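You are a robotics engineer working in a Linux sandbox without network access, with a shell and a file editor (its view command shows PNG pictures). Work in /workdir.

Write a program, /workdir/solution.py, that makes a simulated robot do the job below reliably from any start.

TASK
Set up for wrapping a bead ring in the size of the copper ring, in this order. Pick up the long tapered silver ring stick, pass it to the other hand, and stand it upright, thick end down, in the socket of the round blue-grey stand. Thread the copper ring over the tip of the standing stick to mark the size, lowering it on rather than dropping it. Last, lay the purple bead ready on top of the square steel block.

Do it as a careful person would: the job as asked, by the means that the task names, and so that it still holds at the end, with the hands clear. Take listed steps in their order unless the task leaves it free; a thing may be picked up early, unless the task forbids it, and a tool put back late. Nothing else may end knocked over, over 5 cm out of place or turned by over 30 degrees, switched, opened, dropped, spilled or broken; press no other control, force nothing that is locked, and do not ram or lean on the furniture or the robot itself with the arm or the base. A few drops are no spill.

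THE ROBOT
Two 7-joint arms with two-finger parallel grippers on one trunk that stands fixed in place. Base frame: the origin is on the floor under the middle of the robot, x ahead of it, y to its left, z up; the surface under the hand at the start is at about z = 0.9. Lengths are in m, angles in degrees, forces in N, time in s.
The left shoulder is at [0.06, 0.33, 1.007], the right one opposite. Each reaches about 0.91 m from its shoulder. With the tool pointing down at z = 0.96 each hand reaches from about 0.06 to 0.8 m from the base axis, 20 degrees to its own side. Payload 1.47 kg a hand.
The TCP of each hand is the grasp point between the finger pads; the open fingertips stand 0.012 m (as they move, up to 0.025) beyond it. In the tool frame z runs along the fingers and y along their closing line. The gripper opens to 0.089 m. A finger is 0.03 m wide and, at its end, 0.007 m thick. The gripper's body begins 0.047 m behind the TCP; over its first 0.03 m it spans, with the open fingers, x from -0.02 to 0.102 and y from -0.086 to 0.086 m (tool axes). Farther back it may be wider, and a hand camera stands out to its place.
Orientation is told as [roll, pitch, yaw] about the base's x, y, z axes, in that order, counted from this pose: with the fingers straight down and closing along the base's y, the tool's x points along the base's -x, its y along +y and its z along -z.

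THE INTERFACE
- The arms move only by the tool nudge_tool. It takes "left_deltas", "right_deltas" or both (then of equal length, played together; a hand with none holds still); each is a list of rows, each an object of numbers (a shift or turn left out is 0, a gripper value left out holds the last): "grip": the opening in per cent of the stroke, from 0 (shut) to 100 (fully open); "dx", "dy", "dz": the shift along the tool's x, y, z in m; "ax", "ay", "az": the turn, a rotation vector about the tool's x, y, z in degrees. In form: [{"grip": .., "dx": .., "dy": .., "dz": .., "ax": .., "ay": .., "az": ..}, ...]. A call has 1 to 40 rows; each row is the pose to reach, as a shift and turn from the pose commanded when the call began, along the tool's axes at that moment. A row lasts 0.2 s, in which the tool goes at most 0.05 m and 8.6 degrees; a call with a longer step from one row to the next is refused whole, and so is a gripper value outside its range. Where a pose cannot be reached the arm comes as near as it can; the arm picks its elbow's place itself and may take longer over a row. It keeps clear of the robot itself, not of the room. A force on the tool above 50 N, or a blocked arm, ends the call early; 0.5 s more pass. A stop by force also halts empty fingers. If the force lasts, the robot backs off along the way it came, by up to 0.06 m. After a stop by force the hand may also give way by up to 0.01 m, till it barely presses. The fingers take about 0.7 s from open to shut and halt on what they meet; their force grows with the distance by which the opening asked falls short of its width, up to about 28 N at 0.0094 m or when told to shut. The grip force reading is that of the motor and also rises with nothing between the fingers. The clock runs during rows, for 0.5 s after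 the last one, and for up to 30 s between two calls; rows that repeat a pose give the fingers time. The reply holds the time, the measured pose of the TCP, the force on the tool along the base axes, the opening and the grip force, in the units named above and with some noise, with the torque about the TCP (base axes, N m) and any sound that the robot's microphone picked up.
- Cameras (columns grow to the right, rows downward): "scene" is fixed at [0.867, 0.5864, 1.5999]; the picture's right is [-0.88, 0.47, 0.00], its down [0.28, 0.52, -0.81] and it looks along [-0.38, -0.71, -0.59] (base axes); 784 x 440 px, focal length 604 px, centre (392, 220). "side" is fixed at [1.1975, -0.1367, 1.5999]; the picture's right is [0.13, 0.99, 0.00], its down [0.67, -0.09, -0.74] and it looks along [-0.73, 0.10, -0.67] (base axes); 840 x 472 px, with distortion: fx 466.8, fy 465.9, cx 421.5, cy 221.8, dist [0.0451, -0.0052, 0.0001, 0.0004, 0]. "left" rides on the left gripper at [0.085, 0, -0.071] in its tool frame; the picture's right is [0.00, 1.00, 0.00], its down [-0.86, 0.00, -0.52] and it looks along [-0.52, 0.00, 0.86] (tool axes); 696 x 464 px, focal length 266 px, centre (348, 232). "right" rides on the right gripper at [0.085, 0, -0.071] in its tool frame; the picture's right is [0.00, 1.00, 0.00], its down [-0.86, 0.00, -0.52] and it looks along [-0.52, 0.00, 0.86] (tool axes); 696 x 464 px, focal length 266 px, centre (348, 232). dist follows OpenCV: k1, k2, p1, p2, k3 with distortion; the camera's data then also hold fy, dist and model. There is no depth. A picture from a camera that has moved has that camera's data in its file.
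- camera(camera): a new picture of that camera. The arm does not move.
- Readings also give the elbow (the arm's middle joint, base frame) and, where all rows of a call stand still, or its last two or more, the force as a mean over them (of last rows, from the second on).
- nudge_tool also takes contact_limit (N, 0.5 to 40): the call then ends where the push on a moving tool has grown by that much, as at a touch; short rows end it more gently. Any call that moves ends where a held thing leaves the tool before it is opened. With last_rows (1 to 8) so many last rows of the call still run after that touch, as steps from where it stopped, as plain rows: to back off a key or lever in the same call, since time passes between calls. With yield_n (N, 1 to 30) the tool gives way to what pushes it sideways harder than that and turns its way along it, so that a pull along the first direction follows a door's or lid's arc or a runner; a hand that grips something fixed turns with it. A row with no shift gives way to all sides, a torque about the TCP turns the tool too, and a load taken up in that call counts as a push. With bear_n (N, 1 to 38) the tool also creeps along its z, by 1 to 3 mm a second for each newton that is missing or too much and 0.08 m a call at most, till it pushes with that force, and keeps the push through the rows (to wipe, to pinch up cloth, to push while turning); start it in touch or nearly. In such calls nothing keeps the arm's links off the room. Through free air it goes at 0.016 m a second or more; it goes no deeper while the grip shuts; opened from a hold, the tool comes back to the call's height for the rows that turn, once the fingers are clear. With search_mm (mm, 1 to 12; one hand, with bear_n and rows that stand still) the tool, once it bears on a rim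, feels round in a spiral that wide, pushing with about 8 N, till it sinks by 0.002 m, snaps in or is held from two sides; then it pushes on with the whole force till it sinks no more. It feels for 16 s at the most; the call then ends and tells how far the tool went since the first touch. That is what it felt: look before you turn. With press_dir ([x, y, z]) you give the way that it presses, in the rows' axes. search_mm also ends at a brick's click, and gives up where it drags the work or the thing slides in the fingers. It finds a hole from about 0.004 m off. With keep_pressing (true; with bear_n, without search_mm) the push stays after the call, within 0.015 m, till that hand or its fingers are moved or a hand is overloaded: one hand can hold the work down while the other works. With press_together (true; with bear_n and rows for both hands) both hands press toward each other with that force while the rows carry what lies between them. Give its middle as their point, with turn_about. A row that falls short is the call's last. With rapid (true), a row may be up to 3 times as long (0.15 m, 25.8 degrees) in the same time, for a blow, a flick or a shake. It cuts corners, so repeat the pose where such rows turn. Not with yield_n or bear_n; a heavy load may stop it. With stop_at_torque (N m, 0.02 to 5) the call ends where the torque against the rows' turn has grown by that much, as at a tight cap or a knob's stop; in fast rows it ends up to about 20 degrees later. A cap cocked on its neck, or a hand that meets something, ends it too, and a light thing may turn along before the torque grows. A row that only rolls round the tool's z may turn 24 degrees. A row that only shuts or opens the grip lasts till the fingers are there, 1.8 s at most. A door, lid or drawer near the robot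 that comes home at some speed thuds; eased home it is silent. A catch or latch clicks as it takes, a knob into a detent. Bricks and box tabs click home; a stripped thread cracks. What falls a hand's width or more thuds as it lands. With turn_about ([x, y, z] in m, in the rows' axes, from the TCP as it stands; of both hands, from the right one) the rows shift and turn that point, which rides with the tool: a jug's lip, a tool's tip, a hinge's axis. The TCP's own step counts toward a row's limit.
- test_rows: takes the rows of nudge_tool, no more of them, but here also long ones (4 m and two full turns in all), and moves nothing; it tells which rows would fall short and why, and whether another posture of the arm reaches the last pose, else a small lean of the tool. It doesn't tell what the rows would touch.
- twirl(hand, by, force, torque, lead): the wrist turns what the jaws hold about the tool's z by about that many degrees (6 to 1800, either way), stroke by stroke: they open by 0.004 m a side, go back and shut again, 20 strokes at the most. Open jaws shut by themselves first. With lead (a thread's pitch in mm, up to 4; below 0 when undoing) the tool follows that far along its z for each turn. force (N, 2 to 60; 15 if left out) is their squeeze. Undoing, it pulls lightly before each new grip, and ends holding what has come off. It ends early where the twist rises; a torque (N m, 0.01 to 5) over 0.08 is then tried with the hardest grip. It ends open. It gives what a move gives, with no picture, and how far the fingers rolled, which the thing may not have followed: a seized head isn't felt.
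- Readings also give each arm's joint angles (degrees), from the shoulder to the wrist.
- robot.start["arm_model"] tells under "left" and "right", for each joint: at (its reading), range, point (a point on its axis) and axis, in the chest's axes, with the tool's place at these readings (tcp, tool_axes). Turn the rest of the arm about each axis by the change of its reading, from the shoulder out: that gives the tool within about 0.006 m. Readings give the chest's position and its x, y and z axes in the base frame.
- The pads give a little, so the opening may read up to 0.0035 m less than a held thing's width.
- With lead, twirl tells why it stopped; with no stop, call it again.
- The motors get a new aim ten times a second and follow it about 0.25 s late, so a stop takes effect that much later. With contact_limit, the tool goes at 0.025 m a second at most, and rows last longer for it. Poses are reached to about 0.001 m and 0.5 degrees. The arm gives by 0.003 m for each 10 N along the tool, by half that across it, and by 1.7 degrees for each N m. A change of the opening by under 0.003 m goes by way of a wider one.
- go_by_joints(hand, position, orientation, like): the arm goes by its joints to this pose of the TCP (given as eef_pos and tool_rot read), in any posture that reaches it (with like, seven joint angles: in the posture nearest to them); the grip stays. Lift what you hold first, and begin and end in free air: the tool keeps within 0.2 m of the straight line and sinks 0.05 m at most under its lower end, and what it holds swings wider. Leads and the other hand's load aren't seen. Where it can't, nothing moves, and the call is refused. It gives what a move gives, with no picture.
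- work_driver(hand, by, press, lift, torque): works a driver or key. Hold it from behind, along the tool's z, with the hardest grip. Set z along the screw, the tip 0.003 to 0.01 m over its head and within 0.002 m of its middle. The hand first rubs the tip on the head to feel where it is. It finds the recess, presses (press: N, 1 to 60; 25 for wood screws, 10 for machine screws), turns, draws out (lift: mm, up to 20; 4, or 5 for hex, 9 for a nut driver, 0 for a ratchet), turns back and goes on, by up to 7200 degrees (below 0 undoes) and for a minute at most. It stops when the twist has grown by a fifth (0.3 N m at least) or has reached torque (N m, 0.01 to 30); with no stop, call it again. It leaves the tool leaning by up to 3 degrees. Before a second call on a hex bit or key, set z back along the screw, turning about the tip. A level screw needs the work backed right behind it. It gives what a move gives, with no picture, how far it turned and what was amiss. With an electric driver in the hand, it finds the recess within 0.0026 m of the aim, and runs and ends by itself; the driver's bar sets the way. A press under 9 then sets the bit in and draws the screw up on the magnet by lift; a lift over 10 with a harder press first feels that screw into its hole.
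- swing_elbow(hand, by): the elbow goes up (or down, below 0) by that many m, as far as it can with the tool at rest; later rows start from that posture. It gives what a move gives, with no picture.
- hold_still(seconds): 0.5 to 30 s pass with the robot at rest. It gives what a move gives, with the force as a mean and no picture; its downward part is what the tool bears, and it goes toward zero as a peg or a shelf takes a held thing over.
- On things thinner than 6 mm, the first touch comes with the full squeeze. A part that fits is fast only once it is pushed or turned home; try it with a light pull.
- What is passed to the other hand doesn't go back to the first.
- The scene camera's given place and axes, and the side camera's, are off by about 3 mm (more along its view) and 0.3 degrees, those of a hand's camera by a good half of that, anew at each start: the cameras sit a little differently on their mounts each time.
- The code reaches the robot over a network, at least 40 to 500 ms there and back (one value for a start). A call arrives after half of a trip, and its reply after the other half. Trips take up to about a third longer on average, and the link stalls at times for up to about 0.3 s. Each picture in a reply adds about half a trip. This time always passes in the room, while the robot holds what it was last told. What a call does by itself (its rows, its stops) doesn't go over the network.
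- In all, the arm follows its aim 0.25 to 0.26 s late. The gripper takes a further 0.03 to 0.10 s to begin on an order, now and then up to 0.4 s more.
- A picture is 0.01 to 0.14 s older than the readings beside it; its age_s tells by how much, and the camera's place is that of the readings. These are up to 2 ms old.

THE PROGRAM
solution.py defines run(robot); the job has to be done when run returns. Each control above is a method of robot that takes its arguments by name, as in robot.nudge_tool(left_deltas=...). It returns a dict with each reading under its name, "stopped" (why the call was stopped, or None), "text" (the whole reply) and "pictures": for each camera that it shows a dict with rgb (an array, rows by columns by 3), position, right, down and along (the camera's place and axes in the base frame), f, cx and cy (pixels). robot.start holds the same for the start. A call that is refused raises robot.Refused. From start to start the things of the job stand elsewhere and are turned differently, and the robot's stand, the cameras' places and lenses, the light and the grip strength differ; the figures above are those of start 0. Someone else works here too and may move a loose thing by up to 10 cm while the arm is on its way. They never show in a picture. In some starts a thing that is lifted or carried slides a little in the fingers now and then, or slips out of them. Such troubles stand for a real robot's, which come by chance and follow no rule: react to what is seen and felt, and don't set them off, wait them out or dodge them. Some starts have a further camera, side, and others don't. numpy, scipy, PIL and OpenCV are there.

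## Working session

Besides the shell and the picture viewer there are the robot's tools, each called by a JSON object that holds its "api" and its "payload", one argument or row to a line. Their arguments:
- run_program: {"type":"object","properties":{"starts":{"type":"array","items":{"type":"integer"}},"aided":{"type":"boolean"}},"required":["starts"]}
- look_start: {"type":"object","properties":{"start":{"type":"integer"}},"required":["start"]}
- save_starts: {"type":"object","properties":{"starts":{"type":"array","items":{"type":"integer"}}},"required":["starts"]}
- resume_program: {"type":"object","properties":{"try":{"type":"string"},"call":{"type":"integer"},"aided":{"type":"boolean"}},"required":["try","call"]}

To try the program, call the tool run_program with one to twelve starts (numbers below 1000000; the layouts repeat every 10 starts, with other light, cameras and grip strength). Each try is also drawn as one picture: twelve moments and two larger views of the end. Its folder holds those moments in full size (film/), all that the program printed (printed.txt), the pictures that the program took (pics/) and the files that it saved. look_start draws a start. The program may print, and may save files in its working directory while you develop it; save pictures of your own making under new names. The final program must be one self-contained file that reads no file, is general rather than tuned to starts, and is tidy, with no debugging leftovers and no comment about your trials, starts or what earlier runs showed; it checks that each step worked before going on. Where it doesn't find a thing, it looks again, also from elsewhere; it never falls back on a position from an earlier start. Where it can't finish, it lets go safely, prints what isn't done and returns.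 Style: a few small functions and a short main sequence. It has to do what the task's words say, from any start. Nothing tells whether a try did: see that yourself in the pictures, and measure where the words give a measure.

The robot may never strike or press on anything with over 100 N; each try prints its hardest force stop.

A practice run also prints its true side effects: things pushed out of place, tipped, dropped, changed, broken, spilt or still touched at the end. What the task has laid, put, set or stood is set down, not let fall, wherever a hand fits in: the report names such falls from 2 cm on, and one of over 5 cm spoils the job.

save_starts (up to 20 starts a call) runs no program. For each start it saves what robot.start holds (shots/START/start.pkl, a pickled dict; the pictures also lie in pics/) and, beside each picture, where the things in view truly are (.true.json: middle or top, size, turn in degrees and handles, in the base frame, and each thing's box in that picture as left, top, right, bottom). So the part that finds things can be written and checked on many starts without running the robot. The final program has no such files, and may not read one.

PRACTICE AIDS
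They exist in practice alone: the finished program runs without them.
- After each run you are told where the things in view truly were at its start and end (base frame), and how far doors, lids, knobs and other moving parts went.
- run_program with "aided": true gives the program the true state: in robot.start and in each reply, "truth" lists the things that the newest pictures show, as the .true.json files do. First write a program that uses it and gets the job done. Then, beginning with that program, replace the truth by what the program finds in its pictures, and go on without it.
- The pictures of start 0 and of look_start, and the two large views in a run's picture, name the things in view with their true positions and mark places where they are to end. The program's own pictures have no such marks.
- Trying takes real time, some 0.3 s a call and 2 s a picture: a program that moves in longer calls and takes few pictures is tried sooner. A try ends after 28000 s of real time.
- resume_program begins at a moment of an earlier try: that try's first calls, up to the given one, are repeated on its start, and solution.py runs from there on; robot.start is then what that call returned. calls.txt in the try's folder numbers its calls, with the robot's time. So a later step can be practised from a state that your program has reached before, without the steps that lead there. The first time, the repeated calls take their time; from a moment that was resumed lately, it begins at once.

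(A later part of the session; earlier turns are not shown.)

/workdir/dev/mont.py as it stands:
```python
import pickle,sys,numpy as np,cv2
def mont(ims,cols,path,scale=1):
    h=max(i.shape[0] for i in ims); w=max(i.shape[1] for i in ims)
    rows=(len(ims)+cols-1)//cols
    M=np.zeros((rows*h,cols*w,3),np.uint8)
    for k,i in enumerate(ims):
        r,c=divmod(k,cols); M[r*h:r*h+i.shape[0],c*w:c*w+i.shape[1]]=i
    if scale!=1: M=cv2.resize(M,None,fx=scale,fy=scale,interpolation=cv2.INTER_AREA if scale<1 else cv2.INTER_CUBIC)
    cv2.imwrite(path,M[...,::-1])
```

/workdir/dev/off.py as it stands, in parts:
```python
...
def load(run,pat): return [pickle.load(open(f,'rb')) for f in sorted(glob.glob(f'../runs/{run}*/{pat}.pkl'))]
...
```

```bash
cd /workdir/runs/; cd $(ls -d 0* | tail -1); pwd; grep -v go_by printed.txt | cut -c1-165 | sed -n '16,32p'; ls *.pkl | tr '\n' ' '
```

```text
/workdir/runs/007_start0
[0.3617 0.1632 0.9736]
az 270
  nudge l t104.4 [0.3491, 0.0863, 1.2473] [0.1, -44.0, -90.3] F [0.07, -0.02, -0.48] T [0.0, 0.03, 0.0] w 0.0224 27.6 q [ 28 -31  -8 113  37  82 110]  
TRUE copper ring [0.349, 0.079, 1.221] -103.0 2 [1.218, 1.225]
[0.3494 0.0796 1.2213]
  nudge l t115.6 [0.3498, 0.0866, 1.1742] [0.1, -44.0, -89.9] F [-0.02, -0.04, -0.29] T [0.03, 0.01, 0.0] w 0.0224 27.6 q [ 27 -35  -7 127  38  73 104]  
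TRUE copper ring [0.35, 0.079, 1.148] -102.0 2 [1.145, 1.152]
  nudge l t119.3 [0.3506, 0.0871, 1.1155] [0.1, -44.0, -89.9] F [-0.04, -0.11, 0.05] T [0.01, 0.03, 0.0] w 0.0224 28.2 q [ 27 -36  -7 137  40  67  98]  
  nudge l t123.9 [0.3494, 0.0869, 1.0923] [0.1, -43.9, -89.9] F [0.3, 0.1, 0.1] T [0.03, 0.02, 0.06] w 0.0224 27.9 q [ 28 -36  -7 140  41  63  97] stopped in row 20 
TRUE copper ring [0.35, 0.079, 1.066] -103.0 2 [1.063, 1.07]
TRUE ring stick [0.35, 0.079, 1.057] -64.0 0 [0.912, 1.202]
  nudge l t125.7 [0.3495, 0.0868, 1.0925] [-0.3, -44.4, -89.6] F [-0.06, 0.09, -0.06] T [0.03, 0.01, -0.01] w 0.0504 0.1 q [ 28 -36  -8 140  41  64  96]  
  nudge l t127.5 [0.3502, 0.1562, 1.0935] [-0.3, -44.4, -89.6] F [-0.21, 0.4, 0.06] T [0.01, 0.0, 0.02] w 0.0504 0.0 q [ 23 -40 -15 141  36  72  92]  
TRUE copper ring [0.35, 0.08, 1.066] -102.0 2 [1.063, 1.07]
TRUE ring stick [0.35, 0.08, 1.057] -64.0 0 [0.912, 1.202]
  nudge r t132.2 [0.2343, 0.0801, 1.2353] [-0.1, 70.0, 179.8] F [0.15, 0.0, 0.2] T [-0.03, -0.03, -0.02] w 0.0345 0.0 q [ 40 -20  47 112 -56  81  95]  
  nudge r t137.4 [0.2058, -0.2133, 0.9852] [0.1, -0.3, -151.0] F [-0.16, 0.17, 0.2] T [-0.02, 0.03, -0.01] w 0.0345 0.2 q [ 31 -63   5 158   5  85   4]  
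s01_left_stood.pkl s02_right_stood.pkl s03_left_ringhover.pkl s04_left_ringlow.pkl s05_left_ringdown.pkl s06_left_ringshut.pkl s07_left_ringup.pkl s08_left_tip.pkl s09_right_tip.pkl s10_left_on.pkl s11_right_on.pkl s12_left_seat.pkl s13_right_seat.pkl s14_left_left.pkl s15_right_beadhover.pkl s16_right_beaddown.pkl s17_right_beadup.pkl s18_right_blockhover.pkl s19_right_laid.pkl 
```

```bash
cd /workdir/dev; python3 -c "
exec(open('off.py').read())
I=[s['pic']['rgb'][:,170:530] for p in ('s01*','s02*','s03*','s05*','s07*','s08*','s09*','s10*','s13*','s14*','s17*','s19*') for s in load('007',p)]
mont(I,4,'a.png')
"
```

```text
(no output)
```

View /workdir/dev/a.png

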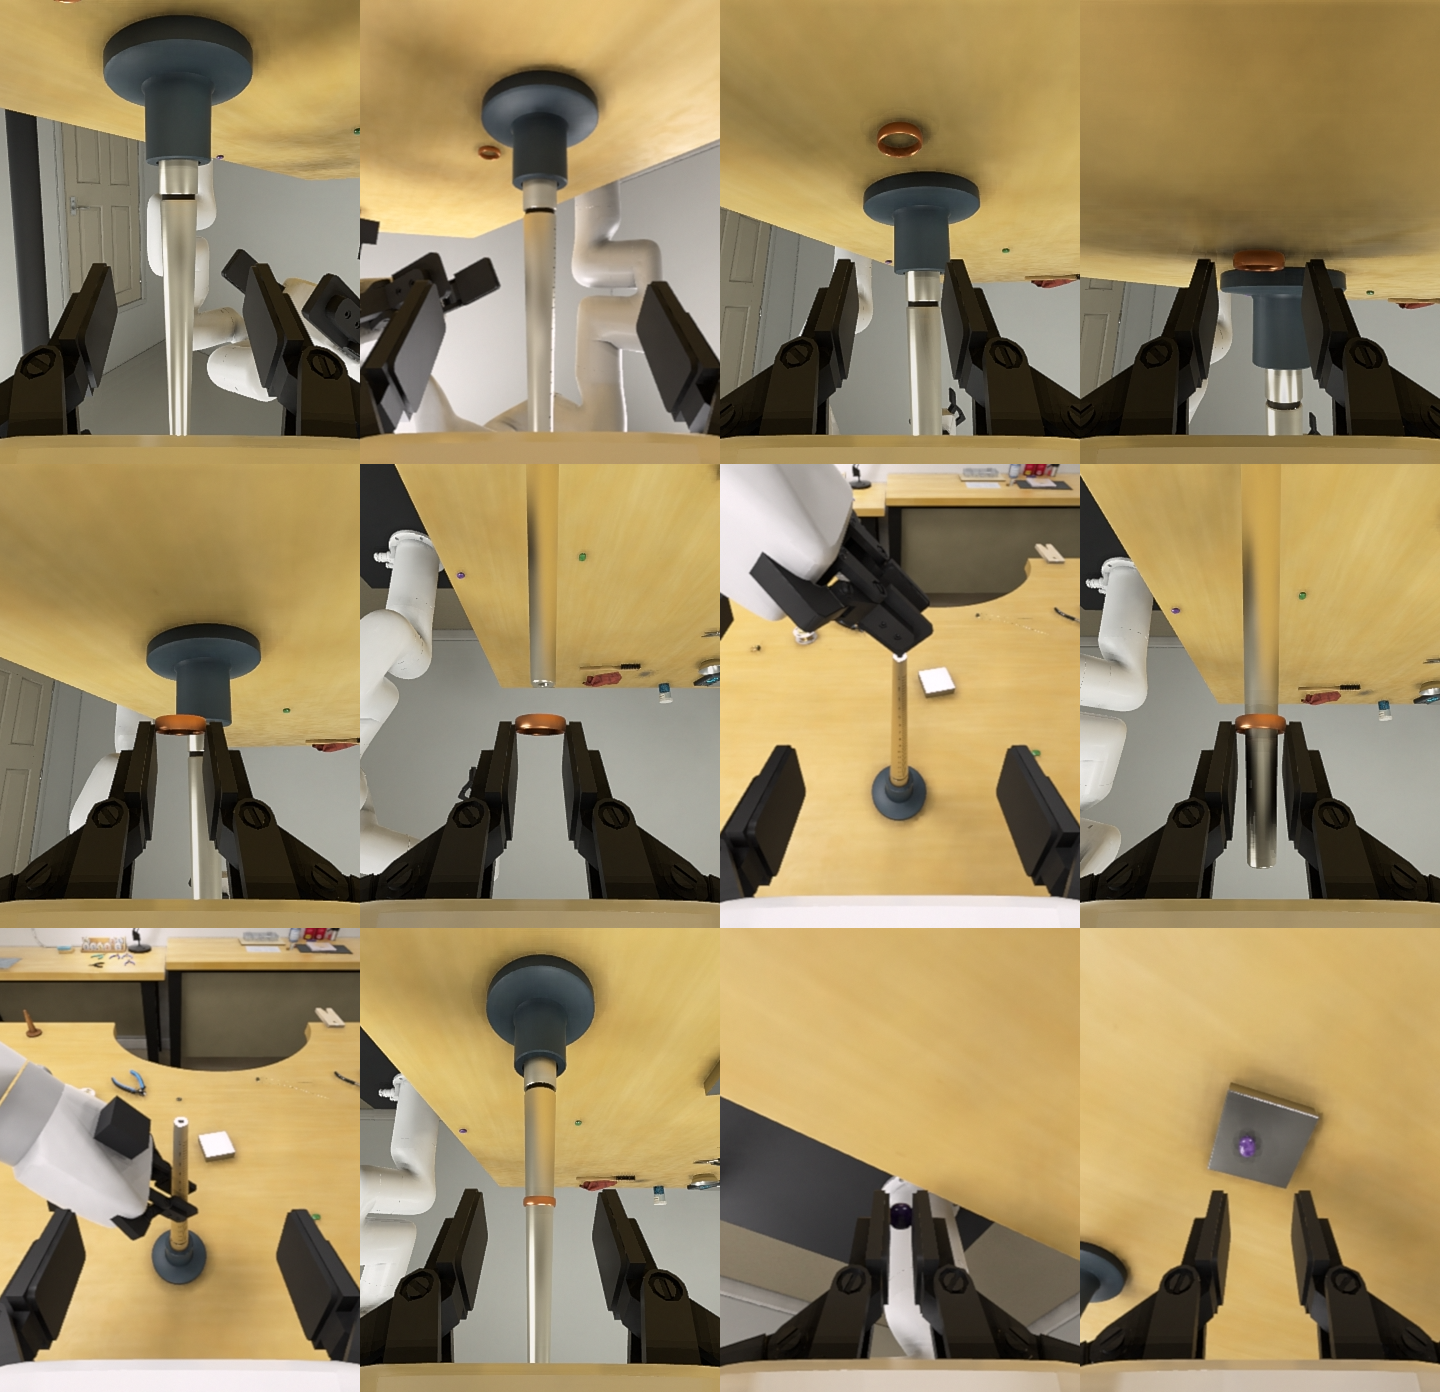

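```bash
cd /workdir; ls; ls dev runs; cat dev/p_0head.py dev/p_1see.py
```

```text
dev
pics
runs
shots
solution.py
start0
dev:
a.png
armmodel.py
b.png
c.png
cal.py
d.png
g1.png
g5.png
g8.png
geo.py
kin.py
mont.py
off.py
p1.py
p2.py
p3.py
p4.py
p_0head.py
p_1see.py
p_2arm.py
probe_lib.py
t_bench.py

runs:
002_start0
003_start0
005_start0
006_start0
007_start0
"""Stand the ring stick in its socket, thread the copper ring on it and lay the purple bead on the steel block."""
from itertools import product

import cv2
import numpy as np
from scipy.spatial.transform import Rotation

# Sizes in m.  Places along the stick are counted from its thick end.
TABLE = 0.9
STICK_LENGTH, BAND_AT, THICK_R, TIP_R = 0.29, 0.069, 0.0125, 0.0055
STAND_R, STAND_FOOT, STAND_TOP, TUBE_R, SOCKET_R = 0.045, 0.012, 0.06, 0.02, 0.0135
RING_R, RING_BORE_R, RING_HEIGHT = 0.0115, 0.0098, 0.006
BLOCK_SIDE, BLOCK_TOP = 0.064, 0.019
BEAD_HEIGHT = 0.006
STROKE, FINGERTIP, FINGER_HALF_WIDTH = 0.089, 0.025, 0.015

# In tool axes: the hand camera's place, its right, down and viewing directions, and straight edges of an open finger.
CAMERA_AT = np.array([0.085, 0.0, -0.071])
CAMERA_AXES = np.array([[0.0, 1.0, 0.0], [-0.8559, 0.0, -0.5171], [-0.5171, 0.0, 0.8559]])
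FINGER_EDGES = np.array([[[0.016, 0.0071, 0.0007], [0.016, 0.0071, 0.0077]], [[0.016, 0.006, 0.0092], [0.016, 0.003, 0.0092]],
                         [[0.01, 0.0, 0.0099], [-0.01, 0.0, 0.0099]], [[-0.014, 0.0, 0.0047], [-0.014, 0.0, -0.0143]]])

UP = np.array([0.0, 0.0, 1.0])
FINGERS_DOWN = np.diag([-1.0, 1.0, -1.0])
RNG = np.random.default_rng(0)


class Setback(Exception):
    """A step has not worked and may be tried again."""


def unit(v):
    return v / np.linalg.norm(v, axis=-1, keepdims=True)


def level(azimuth):
    """Level unit vectors at these azimuths (degrees)."""
    a = np.radians(azimuth)
    return np.stack([np.cos(a), np.sin(a), np.zeros_like(a)], -1)


def azimuth_of(v):
    return np.degrees(np.arctan2(v[1], v[0]))


def tool_axes(azimuth, lean):
    """Tool axes with the fingers leaning toward azimuth; the camera is under them, or over them if lean < 0."""
    return Rotation.from_euler("yz", [-lean, azimuth], degrees=True).as_matrix() @ FINGERS_DOWN


def stick_radius(s):
    return np.interp(s, [BAND_AT, STICK_LENGTH], [THICK_R, TIP_R])


# ---------------------------------------------------------------- pictures

class Picture:
    """A picture with its camera, for looking up what is seen at points of the base frame."""

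    def __init__(self, data):
        self.rgb = cv2.GaussianBlur(data["rgb"].astype(np.float32), (0, 0), 0.6)
        self.eye = np.array(data["position"], float)
        self.axes = unit(np.array([data["right"], data["down"], data["along"]], float))
        self.focal = np.array([data["f"], data.get("fy", data["f"])])
        self.centre = np.array([data["cx"], data["cy"]]) - 0.5
        self.k1, self.k2 = data.get("dist", (0.0, 0.0))[:2]

    def pixels(self, points):
        seen = (points - self.eye) @ self.axes.T
        xy = seen[..., :2] / np.maximum(seen[..., 2:], 1e-3)
        r2 = np.minimum(np.sum(xy ** 2, -1, keepdims=True), 4.0)
        return xy * (1 + self.k1 * r2 + self.k2 * r2 ** 2) * self.focal + self.centre

    def sample(self, image, uv):
        """The image's values at these pixels; beyond its border they are 0."""
        flat = np.clip(uv, -9, 9999).reshape(-1, uv.shape[-2], 2).astype(np.float32)
        return cv2.remap(image, flat, None, cv2.INTER_LINEAR).reshape(uv.shape[:-1] + image.shape[2:])

    def across(self, image, curves, offsets):
        """The image's values at these offsets in pixels to the right of the curves (..., points, 3)."""
        uv = self.pixels(curves)
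        normal = unit(np.gradient(uv, axis=-2) + 1e-9)[..., ::-1] * [-1, 1]
        inside = np.all((uv > 3) & (uv < np.array(image.shape[1::-1]) - 4), -1)
        inside = inside[..., None] if image.ndim == 3 else inside
        return [self.sample(image, uv + offset * normal) * inside for offset in offsets]


def search(score, guess, spread, rounds=14, count=300):
    """The values that score best near a guess, and their score; score(rows, reach) blurs over reach pixels."""
    mean, cover = np.array(guess, float), np.diag(np.square(spread))
    for reach in np.linspace(2.5, 1.0, rounds):
        rows = RNG.multivariate_normal(mean, cover, count)
        best = rows[np.argsort(score(rows, reach))[-count // 8:]]
        mean, cover = best.mean(0), 0.75 * np.cov(best.T) + 0.25 * cover
    return mean, float(score(mean[None], 1.0)[0])


def circle(centres, radius, angles, u=level(0.0), v=level(90.0)):
    """Points at these angles (radians) on circles in the planes of u and v."""
    angles = angles[..., None]
    return centres[..., None, :] + radius * (np.cos(angles) * u[..., None, :] + np.sin(angles) * v[..., None, :])


def camera_shift(picture, R, width):
    """How far a hand camera sits from its stated place, in tool axes, judged by where its open fingers appear."""
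    edges = np.array(FINGER_EDGES) + [0, width / 2, 0]
    edges = np.concatenate([edges, edges[:, ::-1] * [1, -1, 1]])
    curves = picture.eye + (np.linspace(edges[:, 0], edges[:, 1], 8, axis=1) - CAMERA_AT) @ R.T
    grey = picture.rgb.mean(-1)

    def score(shifts, reach):
        inside, outside = picture.across(grey, curves - (shifts @ R.T)[:, None, None], (-reach, reach))
        return np.mean(outside - inside, (1, 2))

    return search(score, np.zeros(3), [0.002] * 3)[0]


def fit_stand(picture, guess, spread):
    """The middle of the stand's foot on the table, from the outline of its foot and of its socket."""
    grey = np.sqrt(picture.rgb[..., :2].mean(-1))
    toward = np.radians(azimuth_of(picture.eye - guess))
    half = np.linspace(-1.35, 1.35, 24)

    def score(rows, reach):
        foot = np.c_[rows, np.full(len(rows), TABLE)]
        curves = np.stack([circle(foot, STAND_R, toward + half),
                           circle(foot + STAND_FOOT * UP, STAND_R, toward + np.pi + half),
                           circle(foot + STAND_TOP * UP, SOCKET_R, toward + half),
                           circle(foot + STAND_TOP * UP, SOCKET_R, toward + np.pi + half)], 1)
        inside, outside = picture.across(grey, curves, (-reach, reach))
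        return np.mean(np.tanh((outside - inside) / [[3.0], [3.0], [1.5], [1.5]]), (1, 2))

    place, quality = search(score, guess[:2], [spread] * 2)
    return np.r_[place, TABLE], quality


def stick_score(picture, foot, axis, reach):
    """How well sticks with these feet and axes fit a picture: their sides, their ends and their black band."""
    toward = picture.eye - foot
    toward -= axis * np.sum(toward * axis, -1, keepdims=True)
    u = unit(toward)
    v = np.cross(axis, u)
    rim = lambda s, angles: circle(foot + s * axis, stick_radius(s), angles, u, v)
    front = np.linspace(-1.25, 1.25, 12)

    def outline(curves):
        inner, outer, beyond = picture.across(picture.rgb, curves, (-reach, reach, 3 * reach))
        step = lambda a, b: np.linalg.norm((a - b).reshape(len(foot), -1, 4, 3).mean(2), axis=-1)
        edge = step(inner, outer)
        return np.mean((edge - 0.7 * step(outer, beyond)) / (edge + 12), 1)

    s = np.linspace(0.002, STICK_LENGTH - 0.002, 64)[:, None]
    lean = THICK_R / np.linalg.norm(toward, axis=-1)[:, None, None]
    middle = foot[:, None] + s * axis[:, None] + stick_radius(s) * lean * u[:, None]
    aside = stick_radius(s) * np.sqrt(1 - np.minimum(lean, 0.9) ** 2) * v[:, None]
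    sides = outline(np.stack([middle + aside, (middle - aside)[:, ::-1]], 1))
    below, band, above = (picture.sample(picture.rgb, picture.pixels(rim(BAND_AT + d, front))).mean(-1)
                          for d in (-0.0045, 0, 0.0045))
    dark = np.mean((np.minimum(below, above) - band) / (np.minimum(below, above) + band + 30), 1)
    return 2 * sides + 0.7 * outline(rim(0.0, front)) + 0.3 * outline(rim(STICK_LENGTH, -front)) + dark


def fit_stick(pictures, foot, axis, pivot, spread):
    """The stick's foot and axis near a guess; spread gives, for the place at pivot, three shifts (vectors) and two turns."""
    spread = np.array(spread)
    place = foot + pivot * axis

    def poses(rows):
        axes = unit(axis + rows[:, 3:] @ spread[3:])
        return place + rows[:, :3] @ spread[:3] - pivot * axes, axes

    def score(rows, reach):
        return np.mean([stick_score(picture, *poses(rows), reach) for picture in pictures], 0) - 0.003 * np.sum(rows ** 2, 1)

    best, quality = max((search(score, np.zeros(5), np.ones(5), 20) for _ in range(3)), key=lambda found: found[1])
    (foot,), (axis,) = poses(best[None])
    return foot, axis, quality
```

```bash
cd /workdir; cat dev/p_2arm.py dev/t_bench.py dev/off.py dev/mont.py
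```

```text
# ---------------------------------------------------------------- arms

# Spheres (x, y, z, radius) in tool axes round the gripper's body, its box, its camera and the wrist.
HAND_SPHERES = np.array([
    [0, 0.028, -0.075, 0.031], [0, -0.028, -0.075, 0.031], [0, 0.02, -0.112, 0.037], [0, -0.02, -0.112, 0.037],
    [0, 0, -0.15, 0.046], [0, 0, -0.185, 0.054], [0, 0, -0.24, 0.054],
    [-0.04, 0, -0.1, 0.028], [0.06, 0, -0.105, 0.013], [0.088, 0, -0.081, 0.018]])
NOTHING = np.zeros((0, 4))


class Arm:
    """One arm: its readings, its kinematics, and moves that keep clear of the bench and of the other arm."""

    def __init__(self, bench, side):
        start = bench.robot.start
        model, chest = start["arm_model"][side], np.array(start["chest axes"]).T
        self.bench, self.side = bench, side
        self.outward = 1.0 if side == "left" else -1.0
        self.q0 = np.radians(model["at"])
        self.low, self.high = np.radians(model["range"]).T
        self.points = np.array(model["point"]) @ chest.T + start["chest position"]
        self.axes = unit(np.array(model["axis"]) @ chest.T)
        self.p0 = chest @ model["tcp"] + start["chest position"]
        self.R0 = Rotation.from_matrix(chest @ np.array(model["tool_axes"]).T).as_matrix()
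        self.load = NOTHING                # spheres round what is held, in tool axes
        self.camera_shift = np.zeros(3)    # true less stated place of the hand camera, in tool axes

    def reading(self, name):
        return np.array(self.bench.readings[f"{self.side}_{name}"])

    p = property(lambda self: self.reading("eef_pos"))
    R = property(lambda self: Rotation.from_euler("xyz", self.reading("tool_rot"), True).as_matrix() @ FINGERS_DOWN)
    q = property(lambda self: np.radians(self.reading("joint angles")))
    width = property(lambda self: float(self.reading("gripper_width")))
    other = property(lambda self: next(arm for arm in self.bench.arms if arm is not self))

    def forward(self, q):
        """TCP, tool axes, joint points and joint axes for each row of joint angles."""
        R, t, points, axes = np.tile(np.eye(3), (len(q), 1, 1)), np.zeros((len(q), 3)), [], []
        for point, axis, turn in zip(self.points, self.axes, (q - self.q0).T):
            points.append(R @ point + t)
            axes.append(R @ axis)
            K, turn = np.cross(np.eye(3), axis), turn[:, None, None]
            R = R @ (np.eye(3) + np.sin(turn) * K + (1 - np.cos(turn)) * (K @ K))
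            t = points[-1] - R @ point
        return R @ self.p0 + t, R @ self.R0, np.stack(points, 1), np.stack(axes, 1)

    def inverse(self, p, R, q, rounds):
        """Joint angles near the rows of q for the poses p, R, and which of them got there."""
        for _ in range(rounds):
            now_p, now_R, points, axes = self.forward(q)
            error = np.hstack([p - now_p, 0.3 * Rotation.from_matrix(R @ now_R.swapaxes(1, 2)).as_rotvec()])
            J = np.concatenate([np.cross(axes, now_p[:, None] - points), 0.3 * axes], 2)
            step = (J @ np.linalg.solve(J.swapaxes(1, 2) @ J + 2e-4 * np.eye(6), error[..., None]))[..., 0]
            step *= 0.5 / np.maximum(0.5, np.abs(step).max(1, keepdims=True))
            q = np.clip(q + step, self.low + 0.1, self.high - 0.1)
        return q, np.linalg.norm(error, axis=1) < 0.001

    def spheres(self, q, width=None):
        """Centres and radii of spheres round the arm; the first eight are the fingers, the last ones the load."""
        p, R, points, axes = self.forward(q)
        y = (self.width if width is None else width) / 2
        fingers = [[x, s * (y + 0.004), 0.013, 0.011] for x in (-0.007, 0.007) for s in (-1, 1)]
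        fingers += [[0, s * (y + dy), z, r] for dy, z, r in ((0.005, -0.015, 0.017), (0.02, -0.048, 0.02)) for s in (-1, 1)]
        hand = np.vstack([fingers, HAND_SPHERES])
        shoulder, elbow, wrist = points[:, 0], points[:, 3], points[:, 4]
        forearm = axes[:, 4] * np.sum((elbow - wrist) * axes[:, 4], 1, keepdims=True)
        links = [shoulder + k * (points[:, 2] - shoulder) for k in (0.35, 0.7)]
        links += [wrist + k * forearm for k in (0.4, 0.6, 0.8, 1.0)]
        links += [centre + s * 0.045 * axes[:, j] for s in (-1, 1)
                  for centre, j in ((elbow, 3), (wrist, 5), (wrist + 0.2 * forearm, 5))]
        in_base = lambda spheres: p[:, None] + spheres[:, :3] @ R.swapaxes(1, 2)
        return (np.concatenate([in_base(hand), np.stack(links, 1), in_base(self.load)], 1),
                np.r_[hand[:, 3], np.full(len(links), 0.06), self.load[:, 3]])

    def gaps(self, q, width=None, touching=None):
        """Room left round each sphere; fingers and load may meet the table and the thing named by touching."""
        centres, radii = self.spheres(q, width)
        may_touch = np.zeros(len(radii), bool)
        may_touch[:8] = may_touch[len(radii) - len(self.load):] = touching is not None
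        gap = np.where(may_touch, 1.0, np.minimum(centres[..., 2] - TABLE, centres[..., 0] + 0.3))
        for name, posts in self.bench.posts().items():
            aside = np.linalg.norm(centres[..., None, :2] - posts[:, :2], axis=-1) - posts[:, 2]
            to_posts = np.hypot(np.maximum(aside, 0), np.maximum(centres[..., 2:] - posts[:, 3], 0)).min(-1)
            gap = np.minimum(gap, np.where(may_touch & (name == touching), 1.0, to_posts))
        others, other_radii = self.other.spheres(self.other.q[None])
        solid = len(other_radii) - (len(self.other.load) if touching == "stick" else 0)
        to_other = np.linalg.norm(centres[..., None, :] - others[0, :solid], axis=-1) - other_radii[:solid]
        return np.minimum(gap, to_other.min(-1)) - radii

    def plan(self, options, width=None, touching=None):
        """The cheapest option (tool axes, places passed in a line, extra cost): its cost, index and first posture."""
        seeds = max(3, 600 // len(options))
        R, places, cost = (np.repeat(np.array(column, float), seeds, 0) for column in zip(*options))
        q = self.q0 * [1, 0, 0, 1, 0, 0.6, 0] + RNG.normal(size=(len(R), 7)) * [0.5, 0.5, 0.6, 0.4, 1.0, 0.8, 1.7]
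        q[::seeds] = self.q
        first, good = self.inverse(places[:, 0], R, q, 30)
        cost += 0.3 * np.linalg.norm((first - self.q) * [1, 1, 1, 1, 0.6, 0.6, 0.4], axis=1)
        alive, q = np.flatnonzero(good), first[good]
        for k in range(places.shape[1]):
            if not len(alive):
                break
            q, good = self.inverse(places[alive, k], R[alive], q, 8)
            gap = self.gaps(q, width, touching)
            cost[alive] += (np.sum(np.maximum(0, 1 - gap / 0.04) ** 2, 1) + self.strain(q)) / places.shape[1]
            good &= gap.min(1) > 0.001
            alive, q = alive[good], q[good]
        if not len(alive):
            return np.inf, None, None
        best = alive[np.argmin(cost[alive])]
        return cost[best], best // seeds, first[best]

    def strain(self, q):
        """Cost of postures near a joint's limit, stretched out, with a low elbow or a straight wrist."""
        near = lambda value, scale: np.maximum(0, 1 - value / scale) ** 2
        points = self.forward(q)[2]
        return (3 * near(np.minimum(q - self.low, self.high - q), 0.5).sum(1) + 3 * near(np.abs(q[:, 3] - 0.4), 0.6)
                + near(np.abs(q[:, 5]), 0.4) + 2 * near(points[:, 3, 2] - points[:, 0, 2], 0.2)
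                + 2 * near(2.6 - np.abs(q[:, [0, 2]]), 1.0).sum(1))

    def route(self, goal):
        """Postures on a clear way to the goal, straight in the joints or by way of one or two others."""
        start = self.q
        needed = np.minimum(0.035, self.gaps(np.array([start, goal])).min(0) - 0.004)

        def clear(a, b):
            steps = np.linspace(a, b, int(np.abs(b - a).max() / 0.06) + 3)
            return all((self.gaps(part) >= needed).all() for part in (steps[::5], steps))

        if clear(start, goal):
            return [start, goal]
        p, R = self.forward(np.array([start, goal]))[:2]
        for spread in (0.03, 0.06, 0.1, 0.15, 0.2):
            raised = [self.inverse(p[k] + spread * (UP + RNG.normal(size=(40, 3))), R[k], np.tile(q, (40, 1)), 15)[0]
                      for k, q in enumerate((start, goal))]
            between = start + RNG.random((40, 1)) * (goal - start) + 3 * spread * RNG.normal(size=(40, 7))
            between = np.clip(between, self.low + 0.1, self.high - 0.1)
            ways = [[start, via, goal] for via in np.vstack(raised + [between])]
            ways += [[start, a, b, goal] for a, b in zip(*raised)]
            for way in sorted(ways, key=lambda way: np.linalg.norm(np.diff(way, axis=0), axis=1).sum()):
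                if all(map(clear, way, way[1:])):
                    return way
        raise Setback(f"the {self.side} arm finds no clear way")

    def travel(self, goal):
        """Go through free air to a posture, in stretches short enough for the arm to keep to the route."""
        way = self.route(goal)
        for a, b in zip(way, way[1:]):
            for q in np.linspace(a, b, int(np.abs((b - a) * [1, 1, 1, 1, 0.7, 0.7, 0.4]).max() / 0.7) + 2)[1:]:
                (p,), (R,) = self.forward(q[None])[:2]
                angles = Rotation.from_matrix(R @ FINGERS_DOWN).as_euler("xyz", degrees=True)
                if self.bench.call("go_by_joints", hand=self.side, position=p.tolist(), orientation=angles.tolist(),
                                   like=np.degrees(q).tolist())["stopped"]:
                    raise Setback(f"the {self.side} arm was stopped on its way")

    def go(self, options, width=None, touching=None):
        """Travel to the first place of the best option, and return that option's index."""
        _, index, posture = self.plan(options, width, touching)
        if index is None:
            raise Setback(f"the {self.side} arm has no room or reach")
        self.travel(posture)
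        return index

    def line(self, p, R=None, speed=0.1, **limits):
        """Move the tool straight to a pose; returns why it was stopped, or None."""
        shift = self.R.T @ (p - self.p)
        turn = np.zeros(3) if R is None else Rotation.from_matrix(self.R.T @ R).as_rotvec(degrees=True)
        count = min(38, int(max(np.linalg.norm(shift) / (0.2 * speed), np.linalg.norm(turn) / 5)) + 1)
        rows = [dict(zip(("dx", "dy", "dz", "ax", "ay", "az"), (min(1, k / count) * np.r_[shift, turn]).tolist()))
                for k in range(1, count + 3)]
        return self.bench.call("nudge_tool", **{f"{self.side}_deltas": rows}, **limits)["stopped"]

    def grip(self, width):
        """Open or shut the fingers to this width."""
        self.bench.call("nudge_tool", **{f"{self.side}_deltas": [{"grip": 100 * width / STROKE}] * 3})


import pickle, time
np.set_printoptions(precision=4,suppress=True,linewidth=170)
class Bench:
    def __init__(self, robot, start=None):
        self.robot, self.readings = robot, dict(robot.start)
        if 'arm_model' not in robot.start: robot.start.update(arm_model=ARM_MODEL)
        self.arms=[Arm(self,'left'),Arm(self,'right')]; self.P={}; self.n=0; self.truth={}
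        self.note(robot.start)
    def note(self,r):
        for t in r.get('truth',[]):
            if 'centre' in t: self.truth[t['name']]=t
    def posts(self): return self.P
    def call(self,name,**kw):
        r=getattr(self.robot,name)(**kw); self.readings.update(r); self.note(r)
        for side in ('left','right'):
            if side+'_deltas' in kw or kw.get('hand')==side:
                print(f"  {name[:5]} {side[0]} t{r['time']}",r[side+'_eef_pos'],r[side+'_tool_rot'],'F',r.get(side+'_mean force',r[side+'_force']),'T',r[side+'_wrist_torque'],'w',r[side+'_gripper_width'],r[side+'_finger_force'],'q',np.round(r[side+'_joint angles']).astype(int),(r['stopped'] or '')[:90], [l[:100] for l in r['text'].split('\n') if not l.startswith(('stopped','left_','right_','chest','time','left joints','right joints'))] or '')
        return r
    def snap(self,cam,tag=''):
        r=self.call('camera',camera=cam); pic=r['pictures'][cam]; self.n+=1
        pickle.dump(dict(pic=pic,r={k:v for k,v in self.readings.items() if k!='pictures' and not isinstance(v,dict)}),open(f's{self.n:02d}_{cam}_{tag}.pkl','wb')); return pic
    def tell(self,name):
        t=self.truth[name]; print('TRUE',name,t['centre'],t['yaw'],t['tilt'],t['foot_top_z'])
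def park(arm):
    arm.go([(tool_axes(a,0),[[0.2,arm.outward*0.62,1.25]],0) for a in range(0,360,30)])
def views(point,dist,azimuths,tilts):
    out=[]
    for az,tilt,over in product(azimuths,tilts,(0,1)):
        R=tool_axes(az,tilt-20) if not over else tool_axes(az+180,-tilt-20)
        d=level(az)*np.sin(np.radians(tilt))-UP*np.cos(np.radians(tilt))
        out.append((R,[point-dist*d-R@CAMERA_AT],0))
    return out
def corner_at(R,p):
    return p-R@np.array([FINGER_HALF_WIDTH*np.sign(np.round(-R[2,0],3)),0,FINGERTIP])
import pickle,json,glob,time
exec(open('p_0head.py').read()); exec(open('p_1see.py').read())
from mont import mont
np.set_printoptions(precision=4,suppress=True,linewidth=170)
rot_of=lambda r,side: Rotation.from_euler('xyz', r[side+'_tool_rot'], degrees=True).as_matrix() @ FINGERS_DOWN
def load(run,pat): return [pickle.load(open(f,'rb')) for f in sorted(glob.glob(f'../runs/{run}*/{pat}.pkl'))]
def hand(data,r,side,shift=np.zeros(3)):
    pic=Picture(data); R=rot_of(r,side); pic.eye=r[side+'_eef_pos']+R@(CAMERA_AT+shift); pic.axes=CAMERA_AXES@R.T; pic.raw=data['rgb']; pic.R=R; return pic
def shifts(i):
    s=pickle.load(open(f'../shots/{i}/start.pkl','rb'))
    return {side:camera_shift(hand(s['pictures'][side],s,side),rot_of(s,side),s[side+'_gripper_width']) for side in ('left','right')}
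def draw(pic,curves,box=None,k=2):
    im=cv2.resize(pic.raw,None,fx=k,fy=k,interpolation=cv2.INTER_CUBIC)
    for c in curves:
        for u,v in (pic.pixels(c)+.5)*k-.5:
            if abs(u)<5000 and abs(v)<5000: cv2.circle(im,(int(round(u)),int(round(v))),1,(255,0,255),-1)
    return im if box is None else im[box[1]*k:box[3]*k,box[0]*k:box[2]*k]
def stick_curves(pic,foot,axis):
    t=pic.eye-foot; t-=axis*(t@axis); u=unit(t); v=np.cross(axis,u); s=np.linspace(0,.29,40)[:,None]; l=THICK_R/np.linalg.norm(t)
    return [foot+s*axis+stick_radius(s)*(l*u+g*np.sqrt(1-l*l)*v) for g in (-1,1)]+[circle(foot+x*axis,stick_radius(x),np.linspace(-1.4,1.4,9),u,v) for x in (0,BAND_AT,.29)]
import pickle,sys,numpy as np,cv2
def mont(ims,cols,path,scale=1):
    h=max(i.shape[0] for i in ims); w=max(i.shape[1] for i in ims)
    rows=(len(ims)+cols-1)//cols
    M=np.zeros((rows*h,cols*w,3),np.uint8)
    for k,i in enumerate(ims):
        r,c=divmod(k,cols); M[r*h:r*h+i.shape[0],c*w:c*w+i.shape[1]]=i
    if scale!=1: M=cv2.resize(M,None,fx=scale,fy=scale,interpolation=cv2.INTER_AREA if scale<1 else cv2.INTER_CUBIC)
    cv2.imwrite(path,M[...,::-1])
```

```bash
cd /workdir; cat dev/p2.py dev/p3.py dev/p4.py
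```

```text
def run(robot):
    b=Bench(robot); L,Rr=b.arms
    c=lambda n: np.array(b.truth[n]['centre'])
    stand=c('ring stick stand'); block=c('steel bench block'); mid=c('ring stick')
    b.P={'stand':np.array([[*stand[:2],.045,.912],[*stand[:2],.02,.96]]),'block':np.array([[*block[:2],.045,.919]])}
    A,B=(Rr,L) if mid[1]<0.1 else (L,Rr)
    sA,sB=0.15,0.085
    end=mid+[.145,0,0]; g=end-[sA,0,0]; g[2]=TABLE+.0015
    opts=[(tool_axes(180,-l),[corner_at(tool_axes(180,-l),g)+UP*h for h in (.07,0)],abs(l)/40) for l in (15,20,25,30,35,40)]
    t=time.time(); k=A.go(opts,.05,'stick'); print('lean idx',k,time.time()-t); R,pl,_=opts[k]
    A.grip(.05); A.line(pl[0],R); b.snap(A.side,'hover')
    A.line(pl[1]+.01*UP,R); A.line(pl[1],R,speed=.01,contact_limit=3); b.snap(A.side,'down')
    A.grip(0); b.snap(A.side,'shut'); b.tell('ring stick')
    axis=np.array([-1,0,-.0326]); foot=np.array([end[0],end[1],TABLE+.015])
    fA,aA=A.R.T@(foot-A.p),A.R.T@unit(axis)
    A.line(A.p+.08*UP); r=b.call('hold_still',seconds=2); print(r['text']); b.snap(A.side,'lifted'); b.tell('ring stick')
    ss=np.linspace(.01,.28,12); A.load=np.c_[fA+ss[:,None]*aA,stick_radius(ss)+.003]
    lean=np.degrees(np.arctan2(-aA[0],-aA[2])); print('carry lean',lean)
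    opts=[]
    for x,y,az in product((.45,.5,.55,.6),(-.1,0,.1),(50,70,90)):
        R=tool_axes(-A.outward*az,lean); opts.append((R,[np.array([x,y,TABLE+.06])-R@fA],0))
    t=time.time(); k=A.go(opts); print(time.time()-t); A.line(opts[k][1][0],opts[k][0])
    foot=A.p+A.R@fA; print('foot',foot,A.R@aA); b.snap('scene','held'); b.tell('ring stick')
    opts=[]
    for az,l in product(range(40,140,10),(45,55,60)):
        R=tool_axes(-B.outward*az,l); p=foot+sB*UP-R@[0,0,.005]
        opts.append((R,[p-level(-B.outward*az)*d for d in (.08,0)],0))
    B.grip(.06); t=time.time(); k=B.go(opts,.06,'stick'); print(time.time()-t); R,pl,_=opts[k]; B.line(pl[0],R)
    b.snap(B.side,'pre_take'); b.snap(A.side,'pre_take')
    B.line(pl[1],R,contact_limit=4); B.grip(0); b.snap('scene','both'); b.snap('side','both'); b.tell('ring stick')
    fB,aB=B.R.T@(A.p+A.R@fA-B.p),B.R.T@A.R@aA
    A.grip(.06); A.line(A.p-.08*unit(A.R[:,2]*[1,1,0])); A.load=NOTHING
    B.load=np.c_[fB+ss[:,None]*aB,stick_radius(ss)+.003]
    b.snap(A.side,'taken'); b.snap(B.side,'taken'); b.tell('ring stick'); print('foot',B.p+B.R@fB)
    park(A)
    lean=np.degrees(np.arctan2(-aB[0],-aB[2])); opts=[]
    for az in range(0,360,10):
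        R=tool_axes(az,lean); opts.append((R,[np.array([*stand[:2],z])-R@fB for z in (.99,.912)],0))
    k=B.go(opts,None,'stand'); R,pl,_=opts[k]; az=10*k; B.line(pl[0],R)
    rim=np.array([*stand[:2],.96])
    A.go(views(rim,.2,[az+s*d for s in (-1,1) for d in (70,90,110)],(50,60,70))); A.grip(.089)
    b.snap(A.side,'over'); b.snap(B.side,'over')
    B.line(pl[0]-.024*UP,R); b.snap(A.side,'near'); b.snap(B.side,'near'); b.tell('ring stick')
    B.line(pl[0]-.036*UP,R,speed=.008,contact_limit=3); b.snap(A.side,'in'); b.tell('ring stick')
def run(robot):
    b=Bench(robot); B,A=b.arms
    stand=np.array([.35,.08,.9]); b.P={'stand':np.array([[.35,.08,.045,.912],[.35,.08,.02,.96]]),'block':np.array([[.586,-.002,.045,.919]])}
    fB,aB=B.R.T@(np.array([0.3604,0.0867,0.9882])-B.p),B.R.T@unit(np.array([-0.0815,-0.0649,0.9946]))
    def pose(foot):
        R=Rotation.align_vectors([UP],[B.R@aB])[0].as_matrix()@B.R; return foot-R@fB,R
    def show(tag):
        pic=b.snap(B.side,tag); print(tag,'foot',(B.p+B.R@fB-stand)*1000,'axis',B.R@aB,'cam',B.R.T@(pic['position']-B.p)*1000); b.tell('ring stick'); b.tell('ring stick stand')
    B.line(*pose(stand+[0,0,.066])); show('a')
    b.call('hold_still',seconds=1); show('b'); b.call('hold_still',seconds=2); show('c')
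    for k in range(3): B.line(*pose(stand+[0,0,.066])); show('d')
    b.snap(A.side,'aligned')
    B.line(*pose(stand+[0.003,0,.063])); show('off3')
    down=(B.R.T@-UP).tolist()
    b.call('nudge_tool',left_deltas=[{}]*10,bear_n=6,press_dir=down,search_mm=6); show('searched')
    b.call('nudge_tool',left_deltas=[{}]*25,bear_n=5,press_dir=down,yield_n=2); show('borne')
    B.line(B.p+UP*(.966-(B.p+B.R@fB)[2])); show('out')
    B.line(*pose(stand+[0,0,.064])); show('e')
    B.line(*pose(stand+[0,0,.05]),speed=.01,contact_limit=3); show('f')
    B.line(*pose(stand+[0,0,.008]),speed=.02,contact_limit=4); show('g')
def run(robot):
    b=Bench(robot); B,A=b.arms
    stand=np.array([.35,.08,.9]); b.P={'stand':np.array([[.35,.08,.045,.912],[.35,.08,.02,.96]]),'block':np.array([[.586,-.002,.045,.919]])}
    B.grip(.06); B.line(B.p-.07*unit(B.R[:,2]*[1,1,0])); b.snap('left','stood'); b.snap('right','stood'); b.tell('ring stick')
    b.P['stick']=np.array([[.35,.08,.0125,1.06],[.35,.08,.008,1.202]])
    park(A)
    ring=np.array([.362,.162,.9]); lean=44; opts=[]
    for az in range(0,360,10):
        R=tool_axes(az,lean); p=corner_at(R,ring); opts.append((R,[p+.06*UP,p+.001*UP],0))
    B.grip(.04); k=B.go(opts,.04,'ring'); R,pl,_=opts[k]; print('az',10*k); B.line(pl[0],R); b.snap('left','ringhover')
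    B.line(pl[1]+.01*UP,R); b.snap('left','ringlow'); B.line(pl[1]-.005*UP,R,speed=.005,contact_limit=2); print('touch',(B.p-pl[1])*1000+[0,0,1])
    B.line(B.p+.0005*UP); b.snap('left','ringdown'); B.grip(0); b.snap('left','ringshut'); b.tell('copper ring')
    c=B.R.T@(np.array(b.truth['copper ring']['centre'])-B.p); print('in hand',c)
    B.line(B.p+.07*UP); b.snap('left','ringup'); b.tell('copper ring'); print(B.p+B.R@c)
    opts=[]
    for az in range(0,360,10):
        R=tool_axes(az,lean); opts.append((R,[np.r_[stand[:2],z]-R@c for z in (1.24,1.15,1.07)],0))
    k=B.go(opts,None,'stick'); R,pl,_=opts[k]; print('az',10*k); B.line(pl[0]-.02*UP,R); b.snap('left','tip'); b.tell('copper ring'); print(B.p+B.R@c)
    A.go(views(stand+.31*UP,.2,[10*k+s*d for s in (-1,1) for d in (70,90,110)],(50,60,70))); b.snap('right','tip')
    B.line(pl[1],R,contact_limit=2); b.snap('left','on'); b.snap('right','on'); b.tell('copper ring')
    B.line(pl[2]+.02*UP,R,contact_limit=2); B.line(pl[2]-.025*UP,R,speed=.007,contact_limit=2); b.snap('left','seat');b.snap('right','seat'); b.tell('copper ring'); b.tell('ring stick')
    B.grip(.05); B.line(B.p-.07*unit(B.R[:,2]*[1,1,0])); b.snap('left','left'); b.tell('copper ring'); b.tell('ring stick')
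    park(B)
    bead=np.array([.206,-.213,.9]); opts=[]
    for az in (29,209):
        R=tool_axes(az,0); opts.append((R,[bead+(FINGERTIP+h)*UP for h in (.06,.001)],0))
    A.grip(.035); k=A.go(opts,.035,'bead'); R,pl,_=opts[k]; A.line(pl[0],R); b.snap('right','beadhover')
    A.line(pl[1]+.01*UP,R); A.line(pl[1]-.005*UP,R,speed=.005,contact_limit=2); print('touch',(A.p-pl[1])*1000+[0,0,1]); A.line(A.p+.001*UP); b.snap('right','beaddown')
    A.grip(0); A.line(A.p+.07*UP); b.snap('right','beadup'); b.tell('amethyst bead')
    opts=[(tool_axes(az,0),[np.array([.586,-.002,.919+FINGERTIP+h]) for h in (.06,.001)],0) for az in range(0,360,15)]
    k=A.go(opts,None,'block'); R,pl,_=opts[k]; b.snap('right','blockhover'); A.line(pl[1]+.01*UP,R); A.line(pl[1]-.005*UP,R,speed=.005,contact_limit=2); print('touch',(A.p-pl[1])*1000+[0,0,1])
    A.grip(.03); A.line(A.p+.07*UP); b.snap('right','laid'); b.tell('amethyst bead')
```

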